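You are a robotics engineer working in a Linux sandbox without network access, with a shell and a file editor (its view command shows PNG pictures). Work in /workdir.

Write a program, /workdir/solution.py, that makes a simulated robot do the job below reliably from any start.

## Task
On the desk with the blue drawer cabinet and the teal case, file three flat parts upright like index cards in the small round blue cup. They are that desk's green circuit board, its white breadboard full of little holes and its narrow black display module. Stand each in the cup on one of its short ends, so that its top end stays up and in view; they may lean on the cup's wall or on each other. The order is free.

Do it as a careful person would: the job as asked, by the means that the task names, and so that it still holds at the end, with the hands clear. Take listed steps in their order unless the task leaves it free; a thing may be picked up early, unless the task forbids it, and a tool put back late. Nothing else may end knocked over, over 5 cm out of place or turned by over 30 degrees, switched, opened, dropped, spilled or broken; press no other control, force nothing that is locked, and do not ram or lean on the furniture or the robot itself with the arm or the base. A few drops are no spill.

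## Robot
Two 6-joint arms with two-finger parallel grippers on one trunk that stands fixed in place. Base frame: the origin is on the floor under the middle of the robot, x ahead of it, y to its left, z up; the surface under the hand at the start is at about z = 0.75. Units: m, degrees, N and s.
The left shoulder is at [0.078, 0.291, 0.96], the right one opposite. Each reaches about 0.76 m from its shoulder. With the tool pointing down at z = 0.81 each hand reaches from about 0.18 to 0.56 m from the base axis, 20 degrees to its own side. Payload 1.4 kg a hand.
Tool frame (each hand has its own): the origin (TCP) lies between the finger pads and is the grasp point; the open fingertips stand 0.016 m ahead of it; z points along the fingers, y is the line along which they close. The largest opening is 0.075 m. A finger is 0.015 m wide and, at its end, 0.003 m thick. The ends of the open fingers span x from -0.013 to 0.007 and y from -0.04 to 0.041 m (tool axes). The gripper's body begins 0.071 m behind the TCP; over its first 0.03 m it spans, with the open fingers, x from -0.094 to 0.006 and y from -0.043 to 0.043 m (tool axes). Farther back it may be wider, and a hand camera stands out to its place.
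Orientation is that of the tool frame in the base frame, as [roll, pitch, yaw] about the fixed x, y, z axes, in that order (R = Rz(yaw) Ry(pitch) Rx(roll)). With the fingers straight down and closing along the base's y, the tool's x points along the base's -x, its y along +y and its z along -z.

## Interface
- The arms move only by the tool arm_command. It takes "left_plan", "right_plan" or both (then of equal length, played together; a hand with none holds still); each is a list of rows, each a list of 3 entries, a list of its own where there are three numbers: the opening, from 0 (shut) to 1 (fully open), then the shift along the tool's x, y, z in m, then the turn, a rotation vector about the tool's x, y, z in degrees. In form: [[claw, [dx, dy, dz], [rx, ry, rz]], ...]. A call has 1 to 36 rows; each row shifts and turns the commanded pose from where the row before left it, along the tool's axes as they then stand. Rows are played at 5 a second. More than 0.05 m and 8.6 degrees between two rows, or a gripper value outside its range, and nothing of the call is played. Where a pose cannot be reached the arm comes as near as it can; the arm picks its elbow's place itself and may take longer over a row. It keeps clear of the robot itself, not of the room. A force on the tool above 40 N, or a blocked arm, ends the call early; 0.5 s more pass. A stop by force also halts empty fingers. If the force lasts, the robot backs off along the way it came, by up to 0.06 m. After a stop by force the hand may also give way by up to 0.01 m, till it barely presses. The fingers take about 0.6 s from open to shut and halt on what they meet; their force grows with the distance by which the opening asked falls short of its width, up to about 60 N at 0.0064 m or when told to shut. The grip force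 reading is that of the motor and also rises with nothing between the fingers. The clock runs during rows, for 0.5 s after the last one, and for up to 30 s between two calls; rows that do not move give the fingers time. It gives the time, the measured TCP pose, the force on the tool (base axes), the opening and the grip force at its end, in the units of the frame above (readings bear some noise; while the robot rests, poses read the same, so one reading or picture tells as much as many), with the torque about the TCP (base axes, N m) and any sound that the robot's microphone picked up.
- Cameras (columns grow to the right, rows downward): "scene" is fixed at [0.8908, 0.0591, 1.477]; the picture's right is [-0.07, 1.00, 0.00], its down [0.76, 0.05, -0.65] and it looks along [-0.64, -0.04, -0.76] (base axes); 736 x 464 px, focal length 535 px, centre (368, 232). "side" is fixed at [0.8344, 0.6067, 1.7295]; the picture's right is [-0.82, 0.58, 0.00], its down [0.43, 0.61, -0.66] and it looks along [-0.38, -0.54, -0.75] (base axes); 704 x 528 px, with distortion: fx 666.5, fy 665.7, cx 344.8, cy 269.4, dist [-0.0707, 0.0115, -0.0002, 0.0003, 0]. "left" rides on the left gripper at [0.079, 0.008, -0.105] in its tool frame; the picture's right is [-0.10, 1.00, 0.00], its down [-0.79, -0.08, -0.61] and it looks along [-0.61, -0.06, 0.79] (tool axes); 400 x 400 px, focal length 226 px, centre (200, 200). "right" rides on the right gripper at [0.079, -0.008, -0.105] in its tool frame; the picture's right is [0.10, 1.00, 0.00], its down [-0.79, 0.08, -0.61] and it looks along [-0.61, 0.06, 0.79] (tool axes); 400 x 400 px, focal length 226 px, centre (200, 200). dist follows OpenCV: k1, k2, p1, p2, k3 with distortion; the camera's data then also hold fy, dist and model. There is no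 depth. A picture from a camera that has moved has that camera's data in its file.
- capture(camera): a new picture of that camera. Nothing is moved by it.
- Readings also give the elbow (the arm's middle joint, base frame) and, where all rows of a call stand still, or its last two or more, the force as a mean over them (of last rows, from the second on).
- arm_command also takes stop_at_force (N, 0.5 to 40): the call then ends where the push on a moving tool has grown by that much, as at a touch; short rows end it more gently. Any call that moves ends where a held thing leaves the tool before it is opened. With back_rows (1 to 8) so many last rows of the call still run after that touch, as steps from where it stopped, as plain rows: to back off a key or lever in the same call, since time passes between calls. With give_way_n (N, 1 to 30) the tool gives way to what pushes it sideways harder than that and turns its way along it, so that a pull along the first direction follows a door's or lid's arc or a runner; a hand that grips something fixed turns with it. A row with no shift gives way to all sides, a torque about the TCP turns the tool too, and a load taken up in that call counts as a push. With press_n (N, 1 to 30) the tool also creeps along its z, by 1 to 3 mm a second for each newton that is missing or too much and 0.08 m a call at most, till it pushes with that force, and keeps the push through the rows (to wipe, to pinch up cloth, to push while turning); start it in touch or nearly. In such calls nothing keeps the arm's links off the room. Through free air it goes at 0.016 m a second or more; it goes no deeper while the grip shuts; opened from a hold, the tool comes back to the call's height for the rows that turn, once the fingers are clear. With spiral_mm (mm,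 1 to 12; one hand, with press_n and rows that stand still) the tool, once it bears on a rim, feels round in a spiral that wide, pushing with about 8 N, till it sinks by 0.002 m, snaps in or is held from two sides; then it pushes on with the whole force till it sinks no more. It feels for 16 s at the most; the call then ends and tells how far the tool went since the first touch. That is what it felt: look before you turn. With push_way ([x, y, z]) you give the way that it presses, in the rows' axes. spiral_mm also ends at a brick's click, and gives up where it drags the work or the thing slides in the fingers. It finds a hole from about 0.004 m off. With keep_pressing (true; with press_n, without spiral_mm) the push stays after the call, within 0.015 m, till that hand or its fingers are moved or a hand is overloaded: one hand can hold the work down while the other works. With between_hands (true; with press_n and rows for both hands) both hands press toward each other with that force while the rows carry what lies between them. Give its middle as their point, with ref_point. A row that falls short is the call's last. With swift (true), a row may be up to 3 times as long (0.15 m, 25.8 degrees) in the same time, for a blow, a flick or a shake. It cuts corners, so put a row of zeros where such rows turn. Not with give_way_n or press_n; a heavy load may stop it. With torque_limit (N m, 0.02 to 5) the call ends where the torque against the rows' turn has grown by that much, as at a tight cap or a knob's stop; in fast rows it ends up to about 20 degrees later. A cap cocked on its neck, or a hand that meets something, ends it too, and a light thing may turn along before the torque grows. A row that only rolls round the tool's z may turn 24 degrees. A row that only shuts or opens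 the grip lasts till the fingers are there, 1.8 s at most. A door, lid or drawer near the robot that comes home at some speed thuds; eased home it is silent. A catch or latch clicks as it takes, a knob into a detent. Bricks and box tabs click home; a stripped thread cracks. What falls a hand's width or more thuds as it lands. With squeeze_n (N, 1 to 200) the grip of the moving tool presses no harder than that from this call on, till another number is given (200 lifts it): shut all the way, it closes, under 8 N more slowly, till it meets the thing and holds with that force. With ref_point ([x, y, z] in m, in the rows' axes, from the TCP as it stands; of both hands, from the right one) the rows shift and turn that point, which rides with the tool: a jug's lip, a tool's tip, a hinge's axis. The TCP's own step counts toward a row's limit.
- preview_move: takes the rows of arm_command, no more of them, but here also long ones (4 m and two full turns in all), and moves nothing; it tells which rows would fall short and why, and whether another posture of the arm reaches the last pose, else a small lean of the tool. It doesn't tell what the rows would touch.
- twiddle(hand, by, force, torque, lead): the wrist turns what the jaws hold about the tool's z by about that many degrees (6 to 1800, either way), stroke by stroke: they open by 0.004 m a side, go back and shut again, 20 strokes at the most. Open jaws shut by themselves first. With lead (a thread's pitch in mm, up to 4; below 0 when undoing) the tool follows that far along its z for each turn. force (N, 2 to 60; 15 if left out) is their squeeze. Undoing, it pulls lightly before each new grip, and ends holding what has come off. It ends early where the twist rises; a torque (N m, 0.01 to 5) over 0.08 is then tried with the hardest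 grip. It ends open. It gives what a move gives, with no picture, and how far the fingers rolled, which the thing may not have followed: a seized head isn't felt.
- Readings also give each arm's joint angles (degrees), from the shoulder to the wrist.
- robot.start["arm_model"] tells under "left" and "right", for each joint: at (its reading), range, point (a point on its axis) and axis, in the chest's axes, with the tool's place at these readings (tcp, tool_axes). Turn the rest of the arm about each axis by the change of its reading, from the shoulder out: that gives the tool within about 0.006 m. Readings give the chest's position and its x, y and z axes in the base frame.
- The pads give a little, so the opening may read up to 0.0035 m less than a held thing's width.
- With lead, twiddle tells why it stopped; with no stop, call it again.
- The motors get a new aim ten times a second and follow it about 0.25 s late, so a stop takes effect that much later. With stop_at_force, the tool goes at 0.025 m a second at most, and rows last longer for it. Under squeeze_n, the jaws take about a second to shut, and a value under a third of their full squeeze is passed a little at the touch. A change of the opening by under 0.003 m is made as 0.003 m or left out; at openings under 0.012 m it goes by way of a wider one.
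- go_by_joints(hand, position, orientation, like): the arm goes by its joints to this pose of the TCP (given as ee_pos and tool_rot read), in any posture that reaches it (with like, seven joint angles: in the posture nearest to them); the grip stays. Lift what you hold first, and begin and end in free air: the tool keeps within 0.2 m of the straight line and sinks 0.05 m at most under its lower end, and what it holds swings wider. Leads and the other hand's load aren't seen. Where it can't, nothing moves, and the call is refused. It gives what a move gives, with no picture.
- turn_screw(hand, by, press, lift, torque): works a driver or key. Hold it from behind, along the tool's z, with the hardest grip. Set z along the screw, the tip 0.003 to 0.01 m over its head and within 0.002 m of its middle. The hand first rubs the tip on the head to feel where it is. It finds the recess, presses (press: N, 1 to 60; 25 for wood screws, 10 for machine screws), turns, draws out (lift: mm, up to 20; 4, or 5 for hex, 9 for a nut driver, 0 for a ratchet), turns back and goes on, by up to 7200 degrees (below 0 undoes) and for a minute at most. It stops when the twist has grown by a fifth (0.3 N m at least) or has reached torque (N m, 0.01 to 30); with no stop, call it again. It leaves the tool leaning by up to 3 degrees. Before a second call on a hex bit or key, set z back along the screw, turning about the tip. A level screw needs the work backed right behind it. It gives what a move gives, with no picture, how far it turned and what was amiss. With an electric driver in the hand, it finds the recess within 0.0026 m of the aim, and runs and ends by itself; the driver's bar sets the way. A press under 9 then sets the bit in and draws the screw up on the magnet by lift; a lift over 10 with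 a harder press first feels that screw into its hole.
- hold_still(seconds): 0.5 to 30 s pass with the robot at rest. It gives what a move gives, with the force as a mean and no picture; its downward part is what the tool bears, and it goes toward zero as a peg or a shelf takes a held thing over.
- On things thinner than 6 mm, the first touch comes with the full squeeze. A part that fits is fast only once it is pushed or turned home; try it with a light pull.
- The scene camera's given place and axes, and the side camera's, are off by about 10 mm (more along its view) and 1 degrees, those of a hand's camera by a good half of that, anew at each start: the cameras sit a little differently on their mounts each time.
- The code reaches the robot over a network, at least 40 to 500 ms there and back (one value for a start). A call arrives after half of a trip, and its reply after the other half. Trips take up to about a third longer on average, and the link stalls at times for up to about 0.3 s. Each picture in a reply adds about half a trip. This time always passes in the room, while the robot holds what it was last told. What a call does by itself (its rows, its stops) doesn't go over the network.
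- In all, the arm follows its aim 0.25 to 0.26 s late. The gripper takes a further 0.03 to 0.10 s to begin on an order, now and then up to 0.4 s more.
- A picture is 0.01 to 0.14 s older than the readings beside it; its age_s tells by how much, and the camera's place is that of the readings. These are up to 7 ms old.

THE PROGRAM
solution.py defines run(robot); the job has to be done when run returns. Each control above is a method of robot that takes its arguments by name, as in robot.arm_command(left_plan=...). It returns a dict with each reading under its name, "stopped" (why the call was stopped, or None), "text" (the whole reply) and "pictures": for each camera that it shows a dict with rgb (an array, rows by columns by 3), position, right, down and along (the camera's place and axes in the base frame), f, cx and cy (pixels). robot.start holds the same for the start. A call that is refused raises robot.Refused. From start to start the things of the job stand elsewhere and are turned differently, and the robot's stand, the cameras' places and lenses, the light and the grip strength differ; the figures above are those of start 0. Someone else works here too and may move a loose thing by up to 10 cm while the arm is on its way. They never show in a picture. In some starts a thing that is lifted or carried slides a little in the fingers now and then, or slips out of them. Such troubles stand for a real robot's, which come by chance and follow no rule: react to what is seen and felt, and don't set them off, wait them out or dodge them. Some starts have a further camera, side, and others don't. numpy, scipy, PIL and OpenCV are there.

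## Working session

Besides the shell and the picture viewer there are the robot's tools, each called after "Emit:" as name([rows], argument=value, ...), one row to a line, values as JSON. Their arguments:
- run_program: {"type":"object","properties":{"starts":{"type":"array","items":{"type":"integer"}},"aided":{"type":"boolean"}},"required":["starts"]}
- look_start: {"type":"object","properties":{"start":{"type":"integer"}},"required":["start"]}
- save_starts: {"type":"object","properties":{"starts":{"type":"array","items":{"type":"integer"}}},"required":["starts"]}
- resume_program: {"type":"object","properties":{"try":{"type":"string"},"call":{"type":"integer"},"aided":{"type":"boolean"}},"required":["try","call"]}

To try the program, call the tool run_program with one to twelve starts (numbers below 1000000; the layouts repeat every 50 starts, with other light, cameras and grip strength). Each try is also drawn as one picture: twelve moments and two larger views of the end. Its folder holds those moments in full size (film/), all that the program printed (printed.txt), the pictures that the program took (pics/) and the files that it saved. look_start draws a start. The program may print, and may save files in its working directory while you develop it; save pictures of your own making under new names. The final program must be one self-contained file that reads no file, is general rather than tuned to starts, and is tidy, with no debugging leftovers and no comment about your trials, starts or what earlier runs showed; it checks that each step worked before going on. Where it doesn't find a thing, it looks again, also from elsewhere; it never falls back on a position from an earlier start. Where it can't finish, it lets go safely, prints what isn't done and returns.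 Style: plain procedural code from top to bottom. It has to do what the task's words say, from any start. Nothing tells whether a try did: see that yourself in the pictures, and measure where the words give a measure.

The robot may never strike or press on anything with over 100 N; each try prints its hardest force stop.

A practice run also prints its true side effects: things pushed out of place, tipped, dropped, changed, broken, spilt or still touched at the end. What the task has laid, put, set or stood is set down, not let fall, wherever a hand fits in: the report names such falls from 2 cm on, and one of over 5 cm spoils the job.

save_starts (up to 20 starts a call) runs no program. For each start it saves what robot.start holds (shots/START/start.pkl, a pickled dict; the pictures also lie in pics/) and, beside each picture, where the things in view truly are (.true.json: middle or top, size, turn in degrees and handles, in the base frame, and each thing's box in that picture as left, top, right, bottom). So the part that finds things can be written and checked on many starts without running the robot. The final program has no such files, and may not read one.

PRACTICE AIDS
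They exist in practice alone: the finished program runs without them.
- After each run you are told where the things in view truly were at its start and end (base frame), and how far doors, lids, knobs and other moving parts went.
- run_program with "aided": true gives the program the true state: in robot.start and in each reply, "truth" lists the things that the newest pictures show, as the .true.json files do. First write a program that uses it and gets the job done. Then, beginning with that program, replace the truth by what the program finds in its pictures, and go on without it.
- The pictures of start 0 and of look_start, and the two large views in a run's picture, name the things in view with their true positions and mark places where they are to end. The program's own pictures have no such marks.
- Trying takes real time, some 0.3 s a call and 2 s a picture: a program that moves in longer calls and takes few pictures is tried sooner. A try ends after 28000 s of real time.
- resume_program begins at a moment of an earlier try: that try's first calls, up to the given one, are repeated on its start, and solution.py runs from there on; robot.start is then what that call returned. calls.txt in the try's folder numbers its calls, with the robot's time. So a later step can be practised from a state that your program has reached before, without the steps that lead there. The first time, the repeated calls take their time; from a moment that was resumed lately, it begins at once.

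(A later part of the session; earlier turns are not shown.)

```bash
cd /workdir && cat src/c_arm.py && cat src/d_plan.py
```

```text
# ---------------------------------------------------------------- the arms

SIDES = {"right": -1.0, "left": 1.0}
JOINT_MIN = np.array([-148.0, -88.0, 14.0, -88.0, -88.0, -118.0])
JOINT_MAX = np.array([148.0, 118.0, 175.0, 88.0, 88.0, 118.0])
UPPER_ARM, FOREARM, WRIST_LINK, ELBOW_OFFSET = 0.264, 0.2522, 0.074, 13.76
WRIST_TO_TOOL = np.array([0.044, 0.0, 0.1663])
TOOL_DOWN = np.diag([-1.0, 1.0, -1.0])
HAND_CAMERA = np.array([0.079, 0.0, -0.105])
CLEAR_HEIGHT = DESK + 0.11  # above everything near the work, the filed parts included


class Setback(Exception):
    """A step didn't work out; the job goes on with a fresh look."""


def arm_base(hand):
    return np.array([0.06, 0.3 * SIDES[hand], 0.96])


def bearing(hand, pose):
    return heading_of(pose[:3, 3] - arm_base(hand))


def solve_arm(hand, tool):
    """Joint angles for a tool pose, and the room left to the arm's limits (degrees; below 0 if beyond)."""
    wrist = carry(tool, -WRIST_TO_TOOL) - arm_base(hand)
    swing = heading_of(wrist)
    m = turn("z", -swing) @ tool[:3, :3] @ TOOL_DOWN
    pitch, sway, roll = np.arctan2([m[0, 2], -m[1, 2], m[1, 0]], [m[2, 2], np.hypot(m[1, 0], m[1, 1]), m[1, 1]])
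    out = np.hypot(wrist[0], wrist[1]) - 0.02 + WRIST_LINK * np.sin(pitch)
    up = wrist[2] + WRIST_LINK * np.cos(pitch)
    span = np.hypot(out, up)
    bend = np.arccos(np.clip((span ** 2 - UPPER_ARM ** 2 - FOREARM ** 2) / (2 * UPPER_ARM * FOREARM), -1, 1))
    shoulder = np.arctan2(out, up) - np.arctan2(FOREARM * np.sin(bend), UPPER_ARM + FOREARM * np.cos(bend))
    joints = np.degrees([0, shoulder, bend, np.pi + pitch - shoulder - bend, sway, roll])
    joints += [swing, 0, ELBOW_OFFSET, -ELBOW_OFFSET, 0, 0]
    stretch_left = (UPPER_ARM + FOREARM - span) / 0.003
    return joints, min((joints - JOINT_MIN).min(), (JOINT_MAX - joints).min(), stretch_left)


def spare(hand, tool):
    return solve_arm(hand, tool)[1]


def tool_at(hand, joints):
    swing, shoulder, elbow, wrist_pitch, sway, roll = joints
    pitch = shoulder + elbow + wrist_pitch - 180
    slopes = np.radians([shoulder, shoulder + elbow - ELBOW_OFFSET, pitch])
    links = np.array([UPPER_ARM, FOREARM, -WRIST_LINK])
    wrist = turn("z", swing) @ [0.02 + links @ np.sin(slopes), 0, links @ np.cos(slopes)] + arm_base(hand)
    rotation = turn("z", swing) @ turn("y", pitch) @ turn("x", sway) @ turn("z", roll) @ TOOL_DOWN
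    return pose_of(wrist + rotation @ WRIST_TO_TOOL, rotation)


def hand_points(opening):
    """Points on the fingers, the gripper's body and its camera, in the tool frame."""
    points = []
    for z in (0.013, 0.005, -0.005, -0.02, -0.035, -0.05, -0.066):
        thickness = np.interp(-z, [-0.013, 0.014, 0.066], [0.003, 0.007, 0.027])
        for x in np.linspace(-0.004 - 0.87 * (0.013 - z), 0.007, 2 + int((0.013 - z) / 0.018)):
            points += [[x, side * (opening / 2 + y), z] for side in (-1, 1) for y in (0, thickness)]
    points += [[x, y, z] for x in np.linspace(-0.094, 0.006, 6) for y in np.linspace(-0.043, 0.043, 5)
               for z in (-0.071, -0.1)]
    points += [HAND_CAMERA + [x, y, z] for x in (-0.012, 0.012) for y in (-0.02, 0.02) for z in (-0.02, 0.008)]
    return np.array(points)


def tool_pose(readings, hand):
    rotation = Rotation.from_euler("xyz", readings[hand + "_tool_rot"], degrees=True).as_matrix()
    return pose_of(readings[hand + "_ee_pos"], rotation)


def tool_now(rig, hand):
    return tool_pose(rig["readings"], hand)


def opening_now(rig, hand):
    return rig["readings"][hand + "_grip_width"]


def follow(rig, hand, path, rest=1, **options):
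    """Play the path as steps from where the tool is, then stand for some rows."""
    last, rows = tool_now(rig, hand), []
    for pose in path:
        rows.append([rig["claw"][hand], (inverse(last) @ pose)[:3, 3].tolist(), turn_between(last, pose).tolist()])
        last = pose
    rows += [[rig["claw"][hand], [0, 0, 0], [0, 0, 0]]] * rest
    for first in range(0, len(rows), 36):
        reply = rig["robot"].arm_command(**{hand + "_plan": rows[first:first + 36]}, **options)
        rig["readings"].update(reply)
        if reply["stopped"]:
            raise Setback(f"the {hand} arm was stopped: {reply['stopped']}")


def line(start, goal, step=0.02):
    count = int(np.ceil(max(distance(start, goal) / step, angle(start, goal) / 5, 1)))
    twist = turn_between(start, goal)
    return [pose_of(start[:3, 3] + (goal[:3, 3] - start[:3, 3]) * share,
                    start[:3, :3] @ Rotation.from_rotvec(twist * share, degrees=True).as_matrix())
            for share in np.arange(1, count + 1) / count]


def glide(rig, hand, goal, step=0.02):
    follow(rig, hand, line(tool_now(rig, hand), goal, step))


def settle(rig, hand, goal, tries=4):
    """Go to a nearby pose, making up for the soft joints until the readings agree with it."""
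    if spare(hand, goal) < -1:
        raise Setback("it is out of reach")
    for _ in range(tries):
        if distance(tool_now(rig, hand), goal) < 0.0012 and angle(tool_now(rig, hand), goal) < 0.6:
            break
        glide(rig, hand, goal, 0.012)


def touch_down(rig, hand, goal, beyond):
    """Lower the tool to the goal and on, in small steps, until something bears it."""
    glide(rig, hand, goal, 0.005)
    while tool_now(rig, hand)[2, 3] > goal[2, 3] - beyond:
        before = tool_now(rig, hand)[2, 3]
        glide(rig, hand, raised(tool_now(rig, hand), -0.004))
        if before - tool_now(rig, hand)[2, 3] < 0.001:
            return
    raise Setback("nothing bears the hand where something should")


def set_fingers(rig, hand, opening, **options):
    rig["claw"][hand] = min(opening / FULL_OPENING, 1.0)
    follow(rig, hand, [], rest=7 if options else 4, **options)


def joint_path(hand, postures):
    """Tool poses through these postures, close enough together to be rows."""
    spans = [max(np.abs(b - a).sum() / 7.5, np.abs(b - a)[:3].sum() / 3.3) for a, b in zip(postures, postures[1:])]
    marks = np.concatenate([[0], np.cumsum(spans) + 1e-6 * np.arange(1, len(postures))])
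    return [tool_at(hand, [np.interp(mark, marks, joint) for joint in np.transpose(postures)])
            for mark in np.linspace(0, marks[-1], 2 + int(marks[-1]))[1:]]


def travel(rig, hand, goal, load=None, heights=None):
    """Go to a far pose by the joints, with the hand and its load kept above what lies on the way."""
    points = hand_points(FULL_OPENING) if load is None else np.vstack([hand_points(FULL_OPENING), load])
    if heights is not None:
        heights = cv2.dilate(heights, np.ones((31, 31)))

    def too_low(joints):
        placed = carry(tool_at(hand, joints), points)
        return (placed[:, 2] < (CLEAR_HEIGHT if heights is None else DESK + 0.03 + heights_under(heights, placed))).any()

    start, end = solve_arm(hand, tool_now(rig, hand))[0], solve_arm(hand, goal)[0]
    postures = [start]
    for share in np.linspace(0, 1, 2 + int(np.abs(end - start).max() / 8)):
        joints = start + (end - start) * share
        while too_low(joints):
            joints[1] -= 0.5
        postures.append(joints)
    follow(rig, hand, joint_path(hand, postures + [end]))


def rise(rig, hand, height):
    """Lift the tool straight up, as far as the arm can."""
    start = tool_now(rig, hand)
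    lifts = [lift for lift in np.arange(height, 0, -0.01) if spare(hand, raised(start, lift)) > 0]
    if lifts:
        glide(rig, hand, raised(start, lifts[0]), 0.012)


def park(rig, hand):
    """Draw the arm up and back, out of the cameras' and the other arm's way."""
    parked = np.array([-25 * SIDES[hand], -35, 95, 75, 0, 0])
    if distance(tool_now(rig, hand), tool_at(hand, parked)) > 0.05:
        drawn_in = np.array([solve_arm(hand, tool_now(rig, hand))[0][0], *parked[1:]])
        travel(rig, hand, tool_at(hand, drawn_in))
        travel(rig, hand, tool_at(hand, parked))


# ---------------------------------------------------------------- choosing the next step

FINGER_TIPS = FINGER[2:4]
FILING_TILT = 14.0  # of the fingers toward the part's free end
LEAN = 12.0  # of a part away from the hand as it is let go
HOVER = 0.04
LEFT_BOUND = 0.08  # wrists keep to the right of this if they can: things on the next desk overhang
HOPELESS = 50.0


def map_cells(points):
    middle, half = np.array(WORK_AREA)
    return ((np.asarray(points)[..., :2] - middle + half) / MAP_CELL)[..., ::-1]


def paint(heights, points, height, border):
    corners = [cv2.convexHull(map_cells(points).round().astype(np.int32))]
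    cv2.fillPoly(heights, corners, height)
    cv2.polylines(heights, corners, True, height, 1 + 2 * int(border / MAP_CELL))


def height_map(view, things, name):
    """What the hand has to keep clear of while it deals with the named part."""
    heights, eye = clutter_map(view), view["camera"][:3, 3]
    solids = {other: carry(pose, CUP["outlines"][0][0] if other == "cup" else box_corners(other))
              for other, pose in things.items()}
    for other, points in solids.items():
        cast = eye + (points - eye) * ((DESK - eye[2]) / (points[:, 2:] - eye[2]))
        paint(heights, cast, 0.0 if other == name else 0.002, 0.008)
    heights = cv2.dilate(heights, np.ones((3, 3)))
    for other, points in solids.items():
        if other != name:
            paint(heights, points, *((0.09, 0.01) if other == "cup" else (0.012, 0.004)))
    return heights


def heights_under(heights, points):
    return sample(heights, map_cells(points)[None])[0]


def opening_for(name):
    return min(PARTS[name]["size"][1] + 0.02, FULL_OPENING)


def hand_cost(hand, tool, points, heights):
    """How awkward a tool pose is: 0 if it is easy to reach and clear of everything, about 1 per cm of overlap."""
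    room = min(spare(hand, tool), spare(hand, raised(tool, HOVER)))
    if room < 1:
        return HOPELESS
    placed = carry(tool, points)
    allowance = 0.1 * np.linalg.norm(points - FINGER_TIPS[0], axis=1) * (points[:, 2] < -0.03)
    overlap = heights_under(heights, placed) + allowance - (placed[:, 2] - DESK)
    return 100 * max(overlap.max(), 0) + 0.3 * max(6 - room, 0) + 8 * max(carry(tool, -WRIST_TO_TOOL)[1] - LEFT_BOUND, 0)


def room_cost(name, pose, heights):
    """How much lies on and around the spot where the part is to go."""
    length, width, _ = PARTS[name]["size"]
    spot = desk_grid(((0, 0), (length / 2 + 0.02, width / 2 + 0.02)), 0.006).reshape(-1, 3)
    return 2000 * heights_under(heights, carry(pose, spot)).mean()


def tool_on_tips(point, rotation):
    """The tool pose whose lowest fingertip corner is at this point."""
    tips = FINGER_TIPS @ rotation.T
    return pose_of(point - tips[np.argmin(tips[:, 2])], rotation)


def grips(name, filing):
    """Tool poses in the part's frame that pinch it across its width, each with a small cost of its own."""
    from_middle = PARTS[name]["size"][0] / 2 - (0.004 if name == "circuit board" else 0.007)
    if filing:
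        ways = [(-from_middle, FILING_TILT + more, 0.04 * abs(more)) for more in (0, -4, 5)]
    else:
        ways = [(along, tilt, 0.012 * abs(tilt) + 15 * abs(along)) for along in (0, 0.02, -0.02)
                for tilt in (0, 15, -15, -28, -38)]
    return [(cost, pose_of(rotation=turn("z", flip)) @ tool_on_tips([along, 0, 0], pointing(0, tilt)))
            for along, tilt, cost in ways for flip in (0, 180)]


def grip_choices(hand, name, pose, heights, filing):
    """The grips that this hand can take on the part as it lies, as (cost, grip), the best first."""
    points = hand_points(opening_for(name))
    choices = [(cost + hand_cost(hand, pose @ grip, points, heights), grip) for cost, grip in grips(name, filing)]
    return sorted([choice for choice in choices if choice[0] < HOPELESS], key=lambda choice: choice[0])


def best_cost(choices):
    return choices[0][0] if choices else HOPELESS


def good_spots(hand, name, pose, heights):
    """Free poses on the desk from which the hand can file the part, as (cost, pose)."""
    spots = []
    for point in desk_grid(WORK_AREA, 0.025).reshape(-1, 3):
        reach, way = np.linalg.norm((point - arm_base(hand))[:2]), np.linalg.norm(point - pose[:3, 3])
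        if 0.3 < reach < 0.56 and way < 0.35 and heights_under(heights, [point])[0] < 0.003:
            for askew in (-30, 0, 30):
                spot = on_desk(point, heading_of(point - arm_base(hand)) + 90 + askew)
                spots.append((room_cost(name, spot, heights) + way + 8 * max(reach - 0.44, 0), spot))
    spots = sorted(spots, key=lambda spot: spot[0])[:60]
    return [(cost + best_cost(grip_choices(hand, name, spot, heights, True)), spot) for cost, spot in spots]


def moves(hand, name, pose, heights, spots):
    """Ways to pick the part up and lay it down on one of the spots."""
    points = hand_points(opening_for(name))
    for grip_cost, grip in grip_choices(hand, name, pose, heights, False)[:8]:
        options = []
        for spot_cost, spot in spots:
            for target in (spot, spot @ pose_of(rotation=turn("z", 180))):
                cost = spot_cost + hand_cost(hand, target @ grip, points, heights) + 0.003 * angle(pose, target)
                options.append(dict(kind="move", hand=hand, grip=grip, target=target, cost=1.5 + grip_cost + cost))
        yield from sorted(options, key=lambda option: option["cost"])[:1]


def drags(hand, filing_hand, name, pose, heights):
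    """Ways to draw the part nearer with the shut fingers pressed on its face."""
    points, outward = hand_points(0.0), bearing(hand, pose)
    targets = []
    for askew in (0, 30, -30, 60, -60):
        blocked = 0.0
        for length in (0.03, 0.06, 0.09, 0.12, 0.15):
            target = pose_of(turn("z", outward + askew) @ [-length, 0, 0]) @ pose
            blocked = max(blocked, room_cost(name, target, heights) * (0.3 if length < 0.05 else 0.6))
            then = min(best_cost(grip_choices(filing_hand, name, target, heights, True)),
                       1.5 + best_cost(grip_choices(hand, name, target, heights, False)), 8 - 20 * length)
            targets.append((blocked + then + 2 * length, target))
    targets = sorted(targets, key=lambda target: target[0])[:6]
    half = np.array(PARTS[name]["size"]) / 2 - 0.011
    nearest = np.clip(carry(inverse(pose), arm_base(hand)), -half, half)
    for share in (0.0, 0.5, 1.0):
        point = carry(pose, [share * nearest[0], share * nearest[1], PARTS[name]["face"]])
        for lean, roll in [(0, 0), (20, 0), (35, 0)] + [(lean, roll) for lean in (25, 40, 50, 56) for roll in (90, -90)]:
            tool = tool_on_tips(point, turn("z", outward) @ turn("y", -lean) @ turn("z", roll) @ TOOL_DOWN)
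            start_cost = hand_cost(hand, tool, points, heights) + 0.01 * lean + 0.5 * share
            if start_cost < HOPELESS:
                grip = inverse(pose) @ tool
                costs = [cost + max(hand_cost(hand, on_way @ grip, points, heights) for on_way in line(pose, target, 0.04))
                         for cost, target in targets]
                yield dict(kind="drag", hand=hand, grip=grip, target=targets[np.argmin(costs)][1],
                           cost=2 + start_cost + min(costs))


def choose_step(filing_hand, name, pose, heights, failed):
    """The best next step for this part: to file it, or first to move or drag it. Failed steps count as worse."""
    def burden(step):
        alike = [old for old in failed if (old["kind"], old["hand"]) == (step["kind"], step["hand"])]
        same = [old for old in alike if angle(old["tool"], pose @ step["grip"]) < 12]
        return step["cost"] + 0.4 * len(alike) + 0.8 * len(same) + 2.5 * (step["hand"] == "left" != filing_hand)

    steps = [dict(kind="file", hand=filing_hand, grip=grip, cost=cost)
             for cost, grip in grip_choices(filing_hand, name, pose, heights, True)]
    if not any(burden(step) < 1.5 for step in steps):
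        spots = sorted(good_spots(filing_hand, name, pose, heights), key=lambda spot: spot[0])[:30]
        for hand in SIDES:
            steps += moves(hand, name, pose, heights, spots)
    if not any(burden(step) < 2.5 for step in steps):
        for hand in SIDES:
            steps += drags(hand, filing_hand, name, pose, heights)
    steps = [step for step in steps if step["cost"] < HOPELESS]
    if not steps:
        raise Setback("no hand can get at it")
    step = min(steps, key=burden)
    return dict(step, tool=pose @ step["grip"])


def slot_pose(name, foot, lean=LEAN):
    """A part's pose in the cup's frame, with its lower back edge at x = foot and its top leaning toward +x."""
    rotation = turn("y", 90 + lean) @ turn("x", 180)
    return pose_of([foot, 0, CUP_FLOOR], rotation) @ pose_of([-PARTS[name]["size"][0] / 2, 0, 0])


def choose_filing(cup, heights):
    """The hand that files the parts, and the heading in which they are to lean."""
    name, points, choices = "display module", hand_points(0.05), []
    tool = slot_pose(name, 0.02) @ grips(name, True)[0][1]
    for hand in SIDES:
        for askew in (0, 12, -12, 24, -24, 36, -36):
            way = bearing(hand, cup) + askew
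            cost = hand_cost(hand, on_desk(cup[:2, 3], way) @ tool, points, heights)
            choices.append((cost + 0.01 * abs(askew) + 1.5 * (hand == "left"), hand, way))
    cost, hand, way = min(choices)
    if cost >= HOPELESS:
        raise Setback("the cup is out of reach")
    return hand, way
```

```bash
cd /workdir && cat src/e_job.py && cat dev.py
```

```text
# ---------------------------------------------------------------- looking

def make_rig(robot):
    """Everything that the steps share: the robot, its last readings and what is known of its cameras."""
    start = robot.start
    rig = dict(robot=robot, readings=dict(start), claw=dict.fromkeys(SIDES, 1.0), held=None, doubts=[],
               fixed_cameras=[camera for camera in ("scene", "side") if camera in start["pictures"]],
               drift={}, mount={}, fingers={})
    for hand in SIDES:
        view = seen_from(make_view(start["pictures"][hand]), tool_pose(start, hand))
        rig["mount"][hand] = view["camera"]
        fingers, clarity = fit_fingers(view, opening_now(rig, hand))
        rig["fingers"][hand] = (fingers, clarity) if clarity > 0.3 else (np.eye(4), 0.3)
    return rig


def capture(rig, camera):
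    return make_view(rig["robot"].capture(camera=camera)["pictures"][camera])


def hand_view(rig, hand):
    """A hand camera's picture, with the camera placed by where it sees the fingers, and those masked."""
    view = capture(rig, hand)
    tool, opening = view["camera"] @ inverse(rig["mount"][hand]), opening_now(rig, hand)
    if rig["held"] is None and opening > 0.05 and rig["fingers"][hand][1] < 0.7:
        fit = fit_fingers(seen_from(view, tool), opening)
        rig["fingers"][hand] = max(rig["fingers"][hand], fit, key=lambda fit: fit[1])
    view["camera"] = tool @ inverse(rig["fingers"][hand][0]) @ rig["mount"][hand]
    one, other = [project(view, carry(tool, line)) for line in finger_lines(opening)]
    body = [[-50, other[0, 1]], [-50, 450], [450, 450], [450, one[-1, 1]]]
    return dict(hiding(view, np.vstack([other[::-1], body, one[::-1]])), tool=tool)


def aimed_at(point, rotation, standoff):
    """The tool pose with this rotation whose camera has the point in the clear part of its picture."""
    return pose_of(point - rotation @ (HAND_CAMERA + turn("y", -15) @ [0, 0, standoff]), rotation)


def lookout(hand, pose, heading, standoff):
    """A tool pose that looks down at a place on the desk, leaning outward as far as the reach demands."""
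    outward = turn("z", bearing(hand, pose))
    poses = [aimed_at(pose[:3, 3], outward @ turn("y", -lean) @ outward.T @ pointing(heading, 8), standoff)
             for lean in range(0, 56, 5)]
    return max(poses, key=lambda tool: min(spare(hand, tool), 2))


def search_views(rig):
    """Views of the desk, as (source, view): the fixed cameras first, then the hand cameras from several places."""
    for camera in rig["fixed_cameras"]:
        yield camera, capture(rig, camera)
    for hand, places in (("right", [(0.45, 0.0), (0.62, -0.05), (0.35, -0.12), (0.33, 0.08), (0.58, 0.1)]),
                         ("left", [(0.42, -0.03), (0.6, -0.08)])):
        rig["claw"][hand] = 1.0
        for place in map(on_desk, places):
            travel(rig, hand, lookout(hand, place, bearing(hand, place) + 180, 0.38))
            yield hand, hand_view(rig, hand)
        park(rig, hand)


def laid_flat(view, pose):
    """The pose moved along the camera's ray to the nominal desk, where the map is."""
    eye = view["camera"][:3, 3]
    return on_desk(eye + (pose[:3, 3] - eye) * (DESK - eye[2]) / (pose[2, 3] - eye[2]), heading_of(pose[:3, 0]))


def survey(rig, name, others):
    """Find a thing and map its surroundings. Gives the camera used, the thing's pose and the height map."""
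    for hand in SIDES:
        park(rig, hand)
    best = (LIKELY, None, None, None)
    for source, view in search_views(rig):
        view["camera"] = pose_of(rig["drift"].get(source, np.zeros(3))) @ view["camera"]
        for certainty, pose in sightings(view, name, WORK_AREA):
            pose = laid_flat(view, pose)
            certainty *= 0.7 ** sum(thing == name and distance(pose, old) < 0.04 for thing, old in rig["doubts"])
            best = max(best, (certainty, source, view, pose), key=lambda sighting: sighting[0])
        if best[0] > SURE:
            break
    for hand in SIDES:
        park(rig, hand)
    _, source, view, pose = best
    if view is None:
        raise Setback("it is nowhere to be seen")
    things = {name: pose}
    for other in others:
        found = sightings(view, other, WORK_AREA, lifts=(0.0,))
        if found and found[0][0] > SURE:
            things[other] = laid_flat(view, found[0][1])
    return source, pose, height_map(view, things, name)


def find_part(view, name, expected, half):
    """The part's pose near the expected one, turned the same way round; None if it isn't there."""
    found = sightings(view, name, ((0, 0), (half, half)), expected @ inverse(on_desk((0, 0))))
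    if not found or found[0][0] < LIKELY:
        return None
    pose = found[0][1]
    return pose if pose[:3, 0] @ expected[:3, 0] > 0 else pose @ pose_of(rotation=turn("z", 180))


def check_hold(rig, view):
    """Measure anew how the part sits between the fingers."""
    held = rig["held"]
    name, length = held["name"], PARTS[held["name"]]["size"][0]
    if abs(opening_now(rig, held["hand"]) - PARTS[name]["size"][1]) > 0.005:
        raise Setback("it isn't between the fingers")
    fits = []
    for pitch, slide in [(0, 0), (-12, 0), (12, 0), (0, 0.008), (-12, 0.008), (-25, 0), (25, 0), (-40, 0), (0, 0.016)]:
        guess = view["tool"] @ pose_of(rotation=turn("y", pitch)) @ held["pose"] @ pose_of([slide, 0, 0])
        fits.append(fit_pose(view, PARTS[name], guess, (0.005, 0.002, 0.1 * length, 3, 8, 4)))
        if fits[-1][1] > 0.75:
            break
    pose, support = max(fits, key=lambda fit: fit[1])
    if support < 0.45:
        raise Setback("it doesn't sit in the fingers as it should")
    held["pose"] = inverse(view["tool"]) @ pose


def load_points(rig):
    return None if rig["held"] is None else carry(rig["held"]["pose"], box_corners(rig["held"]["name"]))


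def cup_view(rig, view, cup):
    """The view with the held part and the filed ones masked."""
    if rig["held"] is not None:
        view = hiding_solid(view, carry(view["tool"], load_points(rig)))
    return view


def find_cup(rig, cup, heights=None):
    """Look at the cup from the filing side, past whatever the hand holds, and update its pose."""
    hand, way = cup["hand"], cup["way"]
    for aside, back in ((28, 0.22), (-28, 0.22), (28, 0.3), (-28, 0.3)):
        eye = on_desk(cup["pose"][:2, 3], way) @ [-back, 0, 0.6 * back, 1]
        rotation = pointing(way + 180 + aside, -48)
        tool = pose_of(eye[:3] - rotation @ HAND_CAMERA, rotation)
        if spare(hand, tool) > 1:
            travel(rig, hand, tool, load_points(rig), heights)
            view = hand_view(rig, hand)
            found = sightings(cup_view(rig, view, cup), "cup", (cup["pose"][:2, 3], (0.15, 0.15)))
            if found and found[0][0] > LIKELY + 0.05:
                cup["pose"] = found[0][1] @ pose_of(rotation=turn("z", way - heading_of(found[0][1][:3, 0])))
                return view
    raise Setback("the cup isn't where it was")


# ---------------------------------------------------------------- handling a part

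def reach_part(rig, name, step, source, mapped):
    """Bring the fingers down at the part, guided by the hand camera. Gives the part's pose."""
    hand, grip = step["hand"], step["grip"]
    rig["claw"][hand] = 1.0
    for standoff in (0.28, 0.38):
        travel(rig, hand, lookout(hand, mapped, heading_of(step["tool"][:3, 0]), standoff))
        part = find_part(hand_view(rig, hand), name, mapped, 0.6 * standoff)
        if part is not None:
            break
    else:
        rig["doubts"].append((name, mapped))
        raise Setback("it isn't where it seemed to be")
    shift = (part[:3, 3] - mapped[:3, 3]) * [1, 1, 0]
    turned = abs(heading_of((inverse(mapped) @ part)[:3, 0])) > 15
    if np.linalg.norm(shift) < 0.07 and not turned:
        rig["drift"][source] = rig["drift"].get(source, 0) + shift
    if np.linalg.norm(shift) > 0.02 or turned:
        raise Setback("it lies elsewhere than on the map")
    part = pose_of(part[:3, 3], turn("z", heading_of(part[:3, 0])))
    rig["claw"][hand] = 0.0 if step["kind"] == "drag" else opening_for(name) / FULL_OPENING
    travel(rig, hand, raised(part @ grip, HOVER))
    for height in (HOVER, 0.018, 0.018, 0.018):
        settle(rig, hand, part @ raised(grip, height))
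        view = hand_view(rig, hand)
        seen = find_part(view, name, part, 0.09)
        if seen is None or distance(seen, part) > 0.03:
            raise Setback("it was lost from view")
        part, goal = seen, seen @ raised(grip, height)
        if height < HOVER and distance(view["tool"], goal) < 0.003 and angle(view["tool"], goal) < 1.5:
            break
    touch_down(rig, hand, part @ grip, 0.02)
    return part


def pick_up(rig, name, step, part):
    hand = step["hand"]
    view = hand_view(rig, hand)
    part, support = fit_pose(view, PARTS[name], part, (0.005, 0.005, 0.005, 2, 2, 3))
    miss = (inverse(part) @ view["tool"] @ inverse(step["grip"]))[:3, 3]
    if support < 0.4 or abs(miss[0]) > 0.006 or abs(miss[1]) > 0.009 or miss[2] > 0.006:
        raise Setback("the fingers didn't come down beside it")
    set_fingers(rig, hand, 0.0, squeeze_n=40)
    if abs(opening_now(rig, hand) - PARTS[name]["size"][1]) > 0.005:
        raise Setback("the fingers didn't close on it")
    rig["held"] = dict(name=name, hand=hand, pose=inverse(step["grip"]) @ pose_of([-miss[0], 0, 0]), home=part)
    rise(rig, hand, 0.035)
    check_hold(rig, hand_view(rig, hand))


def let_go(rig, hand, name):
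    glide(rig, hand, raised(tool_now(rig, hand), 0.003))
    set_fingers(rig, hand, PARTS[name]["size"][1] + 0.012)
    rig["held"] = None


def lay_down(rig, target, heights):
    """Carry the held part to a pose on the desk and set it down there."""
    held = rig["held"]
    hand = held["hand"]
    travel(rig, hand, raised(target @ inverse(held["pose"]), 0.03), load_points(rig), heights)
    check_hold(rig, hand_view(rig, hand))
    goal = target @ inverse(held["pose"])
    settle(rig, hand, raised(goal, 0.022), tries=2)
    touch_down(rig, hand, raised(goal, 0.004), 0.035)
    let_go(rig, hand, held["name"])
    rise(rig, hand, HOVER)


def drag(rig, hand, shift):
    pressing = raised(tool_now(rig, hand), -0.008)
    follow(rig, hand, [pressing] + line(pressing, pose_of(shift) @ pressing, 0.008))
    rise(rig, hand, HOVER + 0.01)


def file_part(rig, cup, heights):
    """Stand the held part in the cup, in front of those that are there."""
    held = rig["held"]
    name, hand = held["name"], held["hand"]
    check_hold(rig, find_cup(rig, cup, heights))
    slot = slot_pose(name, cup["free to"])
    for back, up in ((0.03, 0.085), (0, 0.068), (0, 0.036), (0, 0.014)):
        for _ in range(3):
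            goal = cup["pose"] @ pose_of([-back, 0, up]) @ slot @ inverse(held["pose"])
            settle(rig, hand, goal)
            view = hand_view(rig, hand)
            if up > CUP_HEIGHT:
                check_hold(rig, view)
            seen, support = fit_pose(cup_view(rig, view, cup), CUP, cup["pose"], (0.005, 0.005, 0.004, 1, 1, 0.01))
            if support < 0.3:
                raise Setback("the cup was lost from view")
            cup["pose"] = seen
            goal = cup["pose"] @ pose_of([-back, 0, up]) @ slot @ inverse(held["pose"])
            if distance(view["tool"], goal) < (0.01 if back else 0.003):
                break
    goal = cup["pose"] @ slot @ inverse(held["pose"])
    touch_down(rig, hand, goal, 0.015)
    if tool_now(rig, hand)[2, 3] > goal[2, 3] + 0.008:
        raise Setback("it doesn't go down to the cup's floor")
    let_go(rig, hand, name)
    glide(rig, hand, raised(tool_now(rig, hand) @ pose_of([0, 0, -0.05]), 0.01), 0.008)
    cup["free to"] -= PARTS[name]["size"][2] + 0.0025
    find_cup(rig, cup)


def recover(rig, heights):
    """After a setback: lay down what is still held, and draw the hands up."""
    for hand in SIDES:
        if rig["held"] is not None and rig["held"]["hand"] == hand and opening_now(rig, hand) > 0.02:
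            rise(rig, hand, 0.08)
            lay_down(rig, rig["held"]["home"], heights)
        elif tool_now(rig, hand)[2, 3] < CLEAR_HEIGHT:
            set_fingers(rig, hand, opening_now(rig, hand) + 0.012)
            rise(rig, hand, HOVER)
    rig["held"] = None


def run(robot):
    rig = make_rig(robot)
    _, pose, heights = survey(rig, "cup", [])
    hand, way = choose_filing(pose, heights)
    cup = {"pose": pose, "hand": hand, "way": way, "free to": 0.019}
    waiting = list(PARTS)
    for name in PARTS:
        failed = []
        for _ in range(8):
            try:
                source, mapped, heights = survey(rig, name, ["cup"] + [other for other in waiting if other != name])
                step = choose_step(hand, name, mapped, heights, failed)
                part = reach_part(rig, name, step, source, mapped)
                failed.append(step)
                if step["kind"] == "drag":
                    drag(rig, step["hand"], step["target"][:3, 3] - mapped[:3, 3])
                    continue
                pick_up(rig, name, step, part)
                if step["kind"] == "move":
                    lay_down(rig, pose_of(part[:3, 3] - mapped[:3, 3]) @ step["target"], heights)
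                    failed.pop()
                    continue
                file_part(rig, cup, heights)
                waiting.remove(name)
                break
            except Setback as setback:
                print(f"{name}: {setback}")
                recover(rig, heights)
    for hand in SIDES:
        park(rig, hand)
    print("not filed:", waiting)


# ================================================================ development hooks
import pickle as _pickle, time as _time, traceback as _tb, sys as _sys
np.set_printoptions(precision=1, suppress=True, linewidth=190)
_D = dict(n=0, rig=None, truth=None, log=[], fits=[], pic=None, tag='')
_NAMES = {'breadboard': 'breadboard', 'circuit board': 'controller board', 'display module': 'display module', 'cup': 'sorting cup'}
def _t(): return '[%5.1f]' % _D['rig']['readings']['t'] if _D['rig'] else '[]'
def _truth(name):
    c = [t for t in _D['truth'] or [] if t['name'] == _NAMES[name] and not (name == 'circuit board' and abs(t['centre'][1] - _D.get('red', 9)) < 0.004)]
    return c[0] if c else None
def _p(T): return '%s%s' % (T[:3, 3] * 1000, turn_between(np.eye(4), T))
def _flush():
    v = _D['pic']
    if v is None: return
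    im = np.ascontiguousarray((255 * (v['rgb'][:, :, ::-1] / 255) ** 0.75).astype(np.uint8))
    k = 1.5 if im.shape[0] == 400 else 1.0
    im = cv2.resize(im, None, fx=k, fy=k, interpolation=cv2.INTER_CUBIC)
    best = {}
    for key, px, sup in _D['fits']:
        if sup >= best.get(key, (0, -1))[1]: best[key] = (px, sup)
    for j, (key, (px, sup)) in enumerate(best.items()):
        for q in px:
            if np.abs(q).max() < 2000: cv2.circle(im, tuple(int(round(x)) for x in (q + 0.5) * k - 0.5), 1, (0, 255, 255) if key != 'fingers' else (255, 0, 255), -1)
        cv2.putText(im, '%s %.2f' % (key, sup), (4, im.shape[0] - 8 - 20 * j), 0, 0.6, (0, 255, 255), 1)
    cv2.putText(im, _D['tag'], (4, im.shape[0] - 90), 0, 0.7, (0, 255, 0), 2)
    cv2.imwrite('d%03d.jpg' % _D['n'], im, [1, 85]); _D['fits'] = []; _D['pic'] = None
def capture(rig, camera):
    _flush(); _D['rig'] = rig; _D['n'] += 1
    r = rig['robot'].capture(camera=camera); pic = r['pictures'][camera]
    if r.get('truth'): _D['truth'] = r['truth']
    f = _sys._getframe(1); f = f.f_back if f.f_code.co_name == 'hand_view' else f
    _D['tag'] = '%d %s %s' % (_D['n'], camera, f.f_code.co_name)
    v = make_view(pic); _D['pic'] = v
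    _D['log'].append(dict(n=_D['n'], tag=_D['tag'], cam=camera, pic=dict(pic, rgb=cv2.imencode('.png', pic['rgb'])[1]), truth=r.get('truth'), held=rig['held'] and dict(rig['held']), mount=rig['mount'], fingers=dict(rig['fingers']),
                          r={k: x for k, x in rig['readings'].items() if k not in ('pictures', 'truth', 'text', 'arm_model')}))
    return v
_fit = fit_pose
def fit_pose(view, shape, guess, *a, **k):
    pose, sup = _fit(view, shape, guess, *a, **k)
    key = 'cup' if shape is CUP else ([n for n, s in PARTS.items() if s['outlines'] is shape.get('outlines')] or ['fingers' if 'outlines' not in shape else 'other'])[0]
    if _D['pic'] is not None: _D['fits'].append((key, project(view, carry(pose, outline_points(view, shape, pose)[0])), sup))
    who = _sys._getframe(1).f_code.co_name
    if who in ('file_part', 'pick_up', 'insert'): print(_t(), '   #%d fit %s %.2f change %s' % (_D['n'], key, sup, _p(inverse(guess) @ pose)))
    return pose, sup
def _wrap(name, after=None, before=None):
    f = globals()[name]
    def g(*a, **k):
        s = before(*a, **k) if before else None
        r = f(*a, **k)
        if after: after(r, s, *a, **k)
        return r
    globals()[name] = g
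def _true(name):
    t = _truth(name)
    return '' if t is None else 'TRUE %s yaw %s tilt %s' % (t['centre'], t.get('yaw'), t.get('tilt'))
_wrap('survey', lambda r, s, rig, name, *a, **k: print(_t(), 'survey #%d' % _D['n'], name, r[0], (r[1][:2, 3] * 1000).round(), round(heading_of(r[1][:3, 0])), _true(name)))
_wrap('choose_filing', lambda r, s, cup, *a: print('filing', r, round(r[1] - bearing(r[0], cup))))
_wrap('choose_step', lambda r, s, h, name, pose, *a: print('STEP', r['kind'], r['hand'], '%.1f' % r['cost'], 'q', solve_arm(r['hand'], r['tool'])[0].round(), 'lean %.0f' % np.degrees(np.arccos(-r['tool'][2, 2])), 'to', (r['target'][:2, 3] * 1000).round() if 'target' in r else ''))
_wrap('find_part', lambda r, s, view, name, exp, *a, **k: print(_t(), '   #%d find' % _D['n'], None if r is None else _p(inverse(exp) @ r), 'sup %.2f' % max([f[2] for f in _D['fits'] if f[0] != 'fingers'] or [0])))
_wrap('check_hold', lambda r, s, rig, view: print(_t(), '   #%d hold change' % _D['n'], _p(inverse(s) @ rig['held']['pose']), 'sup %.2f' % max(f[2] for f in _D['fits'] if f[0] == rig['held']['name']), 'w', opening_now(rig, rig['held']['hand'])), lambda rig, view: rig['held']['pose'])
_wrap('find_cup', lambda r, s, rig, cup, *a, **k: print(_t(), '   #%d cup' % _D['n'], cup['pose'][:3, 3] * 1000, 'axis', np.degrees(cup['pose'][:2, 2]), 'sup %.2f' % max(f[2] for f in _D['fits'] if f[0] == 'cup'), _true('cup')))
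_wrap('touch_down', lambda r, s, rig, hand, goal, *a, **k: print(_t(), '   touch off', (tool_now(rig, hand)[:3, 3] - goal[:3, 3]) * 1000, turn_between(goal, tool_now(rig, hand)), 'F', rig['readings'][hand + '_wrist_force']))
_wrap('set_fingers', lambda r, s, rig, hand, *a, **k: print(_t(), '   fingers', opening_now(rig, hand), 'moved', (tool_now(rig, hand)[:3, 3] - s[:3, 3]) * 1000), lambda rig, hand, *a, **k: tool_now(rig, hand))
def _after_follow(r, s, rig, hand, *a, **k):
    for l in rig['readings'].get('text', '').split('\n'):
        if any(w in l for w in ('sound', 'heard', 'short', 'reach', 'thud')): print(_t(), '   TEXT', l[:160])
_wrap('follow', _after_follow)
_wrap('file_part', lambda r, s, *a, **k: print(_t(), 'FILED', *[n + ' ' + _true(n) for n in PARTS if _truth(n) and _truth(n).get('tilt', 0) > 30]))
_run = run
def run(robot):
    red = [t for t in robot.start.get('truth') or [] if t['name'] == 'controller board']
    if len(red) > 1: _D['red'] = min(t['centre'][1] for t in red)
    t0 = _time.process_time()
    try: _run(robot)
    except Exception: print(_tb.format_exc())
    finally:
        _flush(); _pickle.dump(_D['log'], open('log.pkl', 'wb')); print('cpu %.0f' % (_time.process_time() - t0), 'pics', _D['n'], 'fingers', {h: round(f[1], 2) for h, f in _D['rig']['fingers'].items()})
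```

```bash
cd /workdir && ls runs runs/006 runs/006/* | head -60; cat sh.py ld.py e2.py e5.py ev1.py
```

```text
runs:
003_start0
004_start8
005_start13
005_start16
005_start2
005_start27
006_start0
006_start18
import sys,cv2
from mont import montage
# sh.py cols width run:n,n,n ...
ims=[]
for a in sys.argv[3:]:
    r,ns=a.split(':')
    for n in ns.split(','):
        for k in (range(int(n.split('-')[0]),int(n.split('-')[1])+1) if '-' in n else [int(n)]):
            im=cv2.imread(f'runs/{r}/d{k:03d}.jpg')
            if im is not None: ims.append(im[:420] if im.shape[0]==600 and 0 else im)
cv2.imwrite('v/a.png',montage(ims,int(sys.argv[1]),int(sys.argv[2])))
from core import *
import core,pickle
np.set_printoptions(precision=1,suppress=True,linewidth=190)
def load(run): return {e['n']:e for e in pickle.load(open(f'runs/{run}/log.pkl','rb'))}
def view_of(e):
    pic=dict(e['pic'],rgb=cv2.imdecode(e['pic']['rgb'],1))
    if e['cam'] in('scene','side'): return make_view(pic)
    rig=dict(readings=e['r'],held=e['held'],mount=e['mount'],fingers=dict(e['fingers']))
    old=core.capture; core.capture=lambda r,c: make_view(pic); v=hand_view(rig,e['cam']); core.capture=old; return v
NM={'breadboard':'breadboard','circuit board':'controller board','display module':'display module','cup':'sorting cup'}
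def true_pose(e,name):
    t=[t for t in e['truth'] if t['name']==NM[name] and not(name=='circuit board' and t['centre'][1]<-0.3)][0]; return on_desk(t['centre'],t['yaw'])
def draw(v,shape,P,k=2.5,half=80,txt='',rgb=None):
    c=project(v,P[:3,3]).astype(int); x0,y0=np.clip(c-half,0,np.array(v['rgb'].shape[1::-1])-2*half); rgb=v['rgb'] if rgb is None else rgb
    im=cv2.resize((255*(np.clip(rgb,0,255)[y0:y0+2*half,x0:x0+2*half,::-1]/255)**0.7).astype(np.uint8),None,fx=k,fy=k,interpolation=cv2.INTER_CUBIC)
    for q in project(v,carry(P,outline_points(v,shape,P)[0])): cv2.circle(im,tuple(map(int,((q-[x0,y0]+0.5)*k-0.5).round())),1,(0,0,255),-1)
    cv2.putText(im,txt,(3,18),0,.6,(255,0,0),2); return im
from core import *
import core, pickle, sys, time
from ev1 import truths
K={'breadboard':'breadboard','display module':'display','circuit board':'circuit board','cup':'cup'}
cam=sys.argv[1]; core.KK=float(sys.argv[2]); names=[n for n in K if n[:2] in sys.argv[3].split(',')]
res={n:[] for n in names}; t0=time.time()
for i in range(40):
    s=pickle.load(open(f'shots/{i}/start.pkl','rb'))
    if cam not in s['pictures']: continue
    v=make_view(s['pictures'][cam]); T=truths(i)
    for n in names:
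        g=[];b=[]
        for k,(sc,P) in enumerate(cup_candidates(v,WORK_AREA) if n=='cup' else part_candidates(v,n,WORK_AREA)):
            Q,sup=fit_pose(v,CUP if n=='cup' else PARTS[n],P,(.02,.02,.015,2,2,10))
            (g if np.linalg.norm(P[:2,3]-T[K[n]][0][:2])<0.05 else b).append((sc,sup,k))
        res[n].append((i,max(g,key=lambda x:x[0]*x[1]) if g else (0,0,9),max(b,key=lambda x:x[0]*x[1]) if b else (0,0,9)))
for n in names:
    r=sorted(res[n],key=lambda x:x[1][0]*x[1][1]); print(n,'true worst:',*['%d:%.2f/%.2f#%d'%(i,*g) for i,g,b in r[:9]],'median %.2f/%.2f'%r[len(r)//2][1][:2])
    r=sorted(res[n],key=lambda x:-x[2][0]*x[2][1]); print('   false best:',*['%d:%.2f/%.2f'%(i,*b[:2]) for i,g,b in r[:6]])
print(time.time()-t0)
from core import *
import core,pickle,sys,time
from ev1 import truths
from mont import montage
np.set_printoptions(precision=2,suppress=True,linewidth=170)
K={'breadboard':'breadboard','display module':'display','circuit board':'circuit board','cup':'cup'}
for i in range(int(sys.argv[1]),int(sys.argv[2])):
    s=pickle.load(open(f'shots/{i}/start.pkl','rb')); v=make_view(s['pictures']['scene']); T=truths(i); t0=time.time()
    th={n:on_desk(T[k][0],T[k][1]) for n,k in K.items()}
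    c=sightings(v,'cup',WORK_AREA)[0][1]; eye=v['camera'][:3,3]; c=eye+(c[:3,3]-eye)*(DESK-eye[2])/(c[2,3]-eye[2]); v['camera'][:2,3]+=th['cup'][:2,3]-c[:2]
    hand,way=choose_filing(th['cup'],height_map(v,th,'cup')); out=f'{i:2d} {hand} {way-bearing(hand,th["cup"]):.0f}'
    for n in PARTS:
        out+=' |'; H=height_map(v,th,n); p=th[n]
        for k in range(4):
            try: st=choose_step(hand,n,p,H,[])
            except Setback as e: out+=' NONE'; break
            q,sp=solve_arm(st['hand'],st['tool']); out+=' %s%s%.1f'%(st['kind'][0].upper(),st['hand'][0],st['cost'])
            if st['kind']!='file': out+='(%d,%d)'%(np.degrees(np.arccos(-st['tool'][2,2])),100*distance(p,st['target']))
            if st['kind']=='file': break
            p=st['target']
        del th[n]
    print(out,'%.0fs'%(time.time()-t0),flush=True)
from vis import *
import pickle, json, glob, sys, time
N={'breadboard':'breadboard','display':'display module','circuit board':'controller board','cup':'sorting cup'}
def truths(i):
    th={}
    for f in glob.glob(f'shots/{i}/pics/*.true.json'):
        for t in json.load(open(f))['things']:
            c=t.get('centre',t.get('top'))
            if t['name']=='controller board' and c[1]<-0.3: continue
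            th[t['name'].replace('spare','sorting')]=(np.array(c),t.get('yaw'))
    return {k:th[v] for k,v in N.items()}
if __name__=='__main__':
  cam=sys.argv[1]
  for i in range(int(sys.argv[2]),int(sys.argv[3])):
    s=pickle.load(open(f'shots/{i}/start.pkl','rb')); v=make_view(s['pictures'][cam]); T=truths(i); out=f'{i:2d}'; t0=time.time()
    for name in ['breadboard','display','circuit board']:
        c=match_part(v,name,(0.5,-0.05),(0.35,0.4),np.arange(0,180,5 if name=='breadboard' else 10),count=4)
        g=[];b=[]
        for sc,p,yaw in c:
            (p2,R2),sup=fit_place(v,SHAPES[name],(p,turn('z',yaw)),(.01,.01,.003,1,1,10))
            (g if np.linalg.norm(p[:2]-T[name][0][:2])<0.035 else b).append((sc,sup,np.linalg.norm(p2[:2]-T[name][0][:2])*1000))
        out+=' | '+('%.2f %.2f e%2.0f'%g[0] if g else '     MISS    ')+' / %.2f %.2f'%max(b,key=lambda x:x[0]*x[1])[:2]
    print(out,'%.1fs'%(time.time()-t0))ls: cannot access 'runs/006': No such file or directory
ls: cannot access 'runs/006/*': No such file or directory
```

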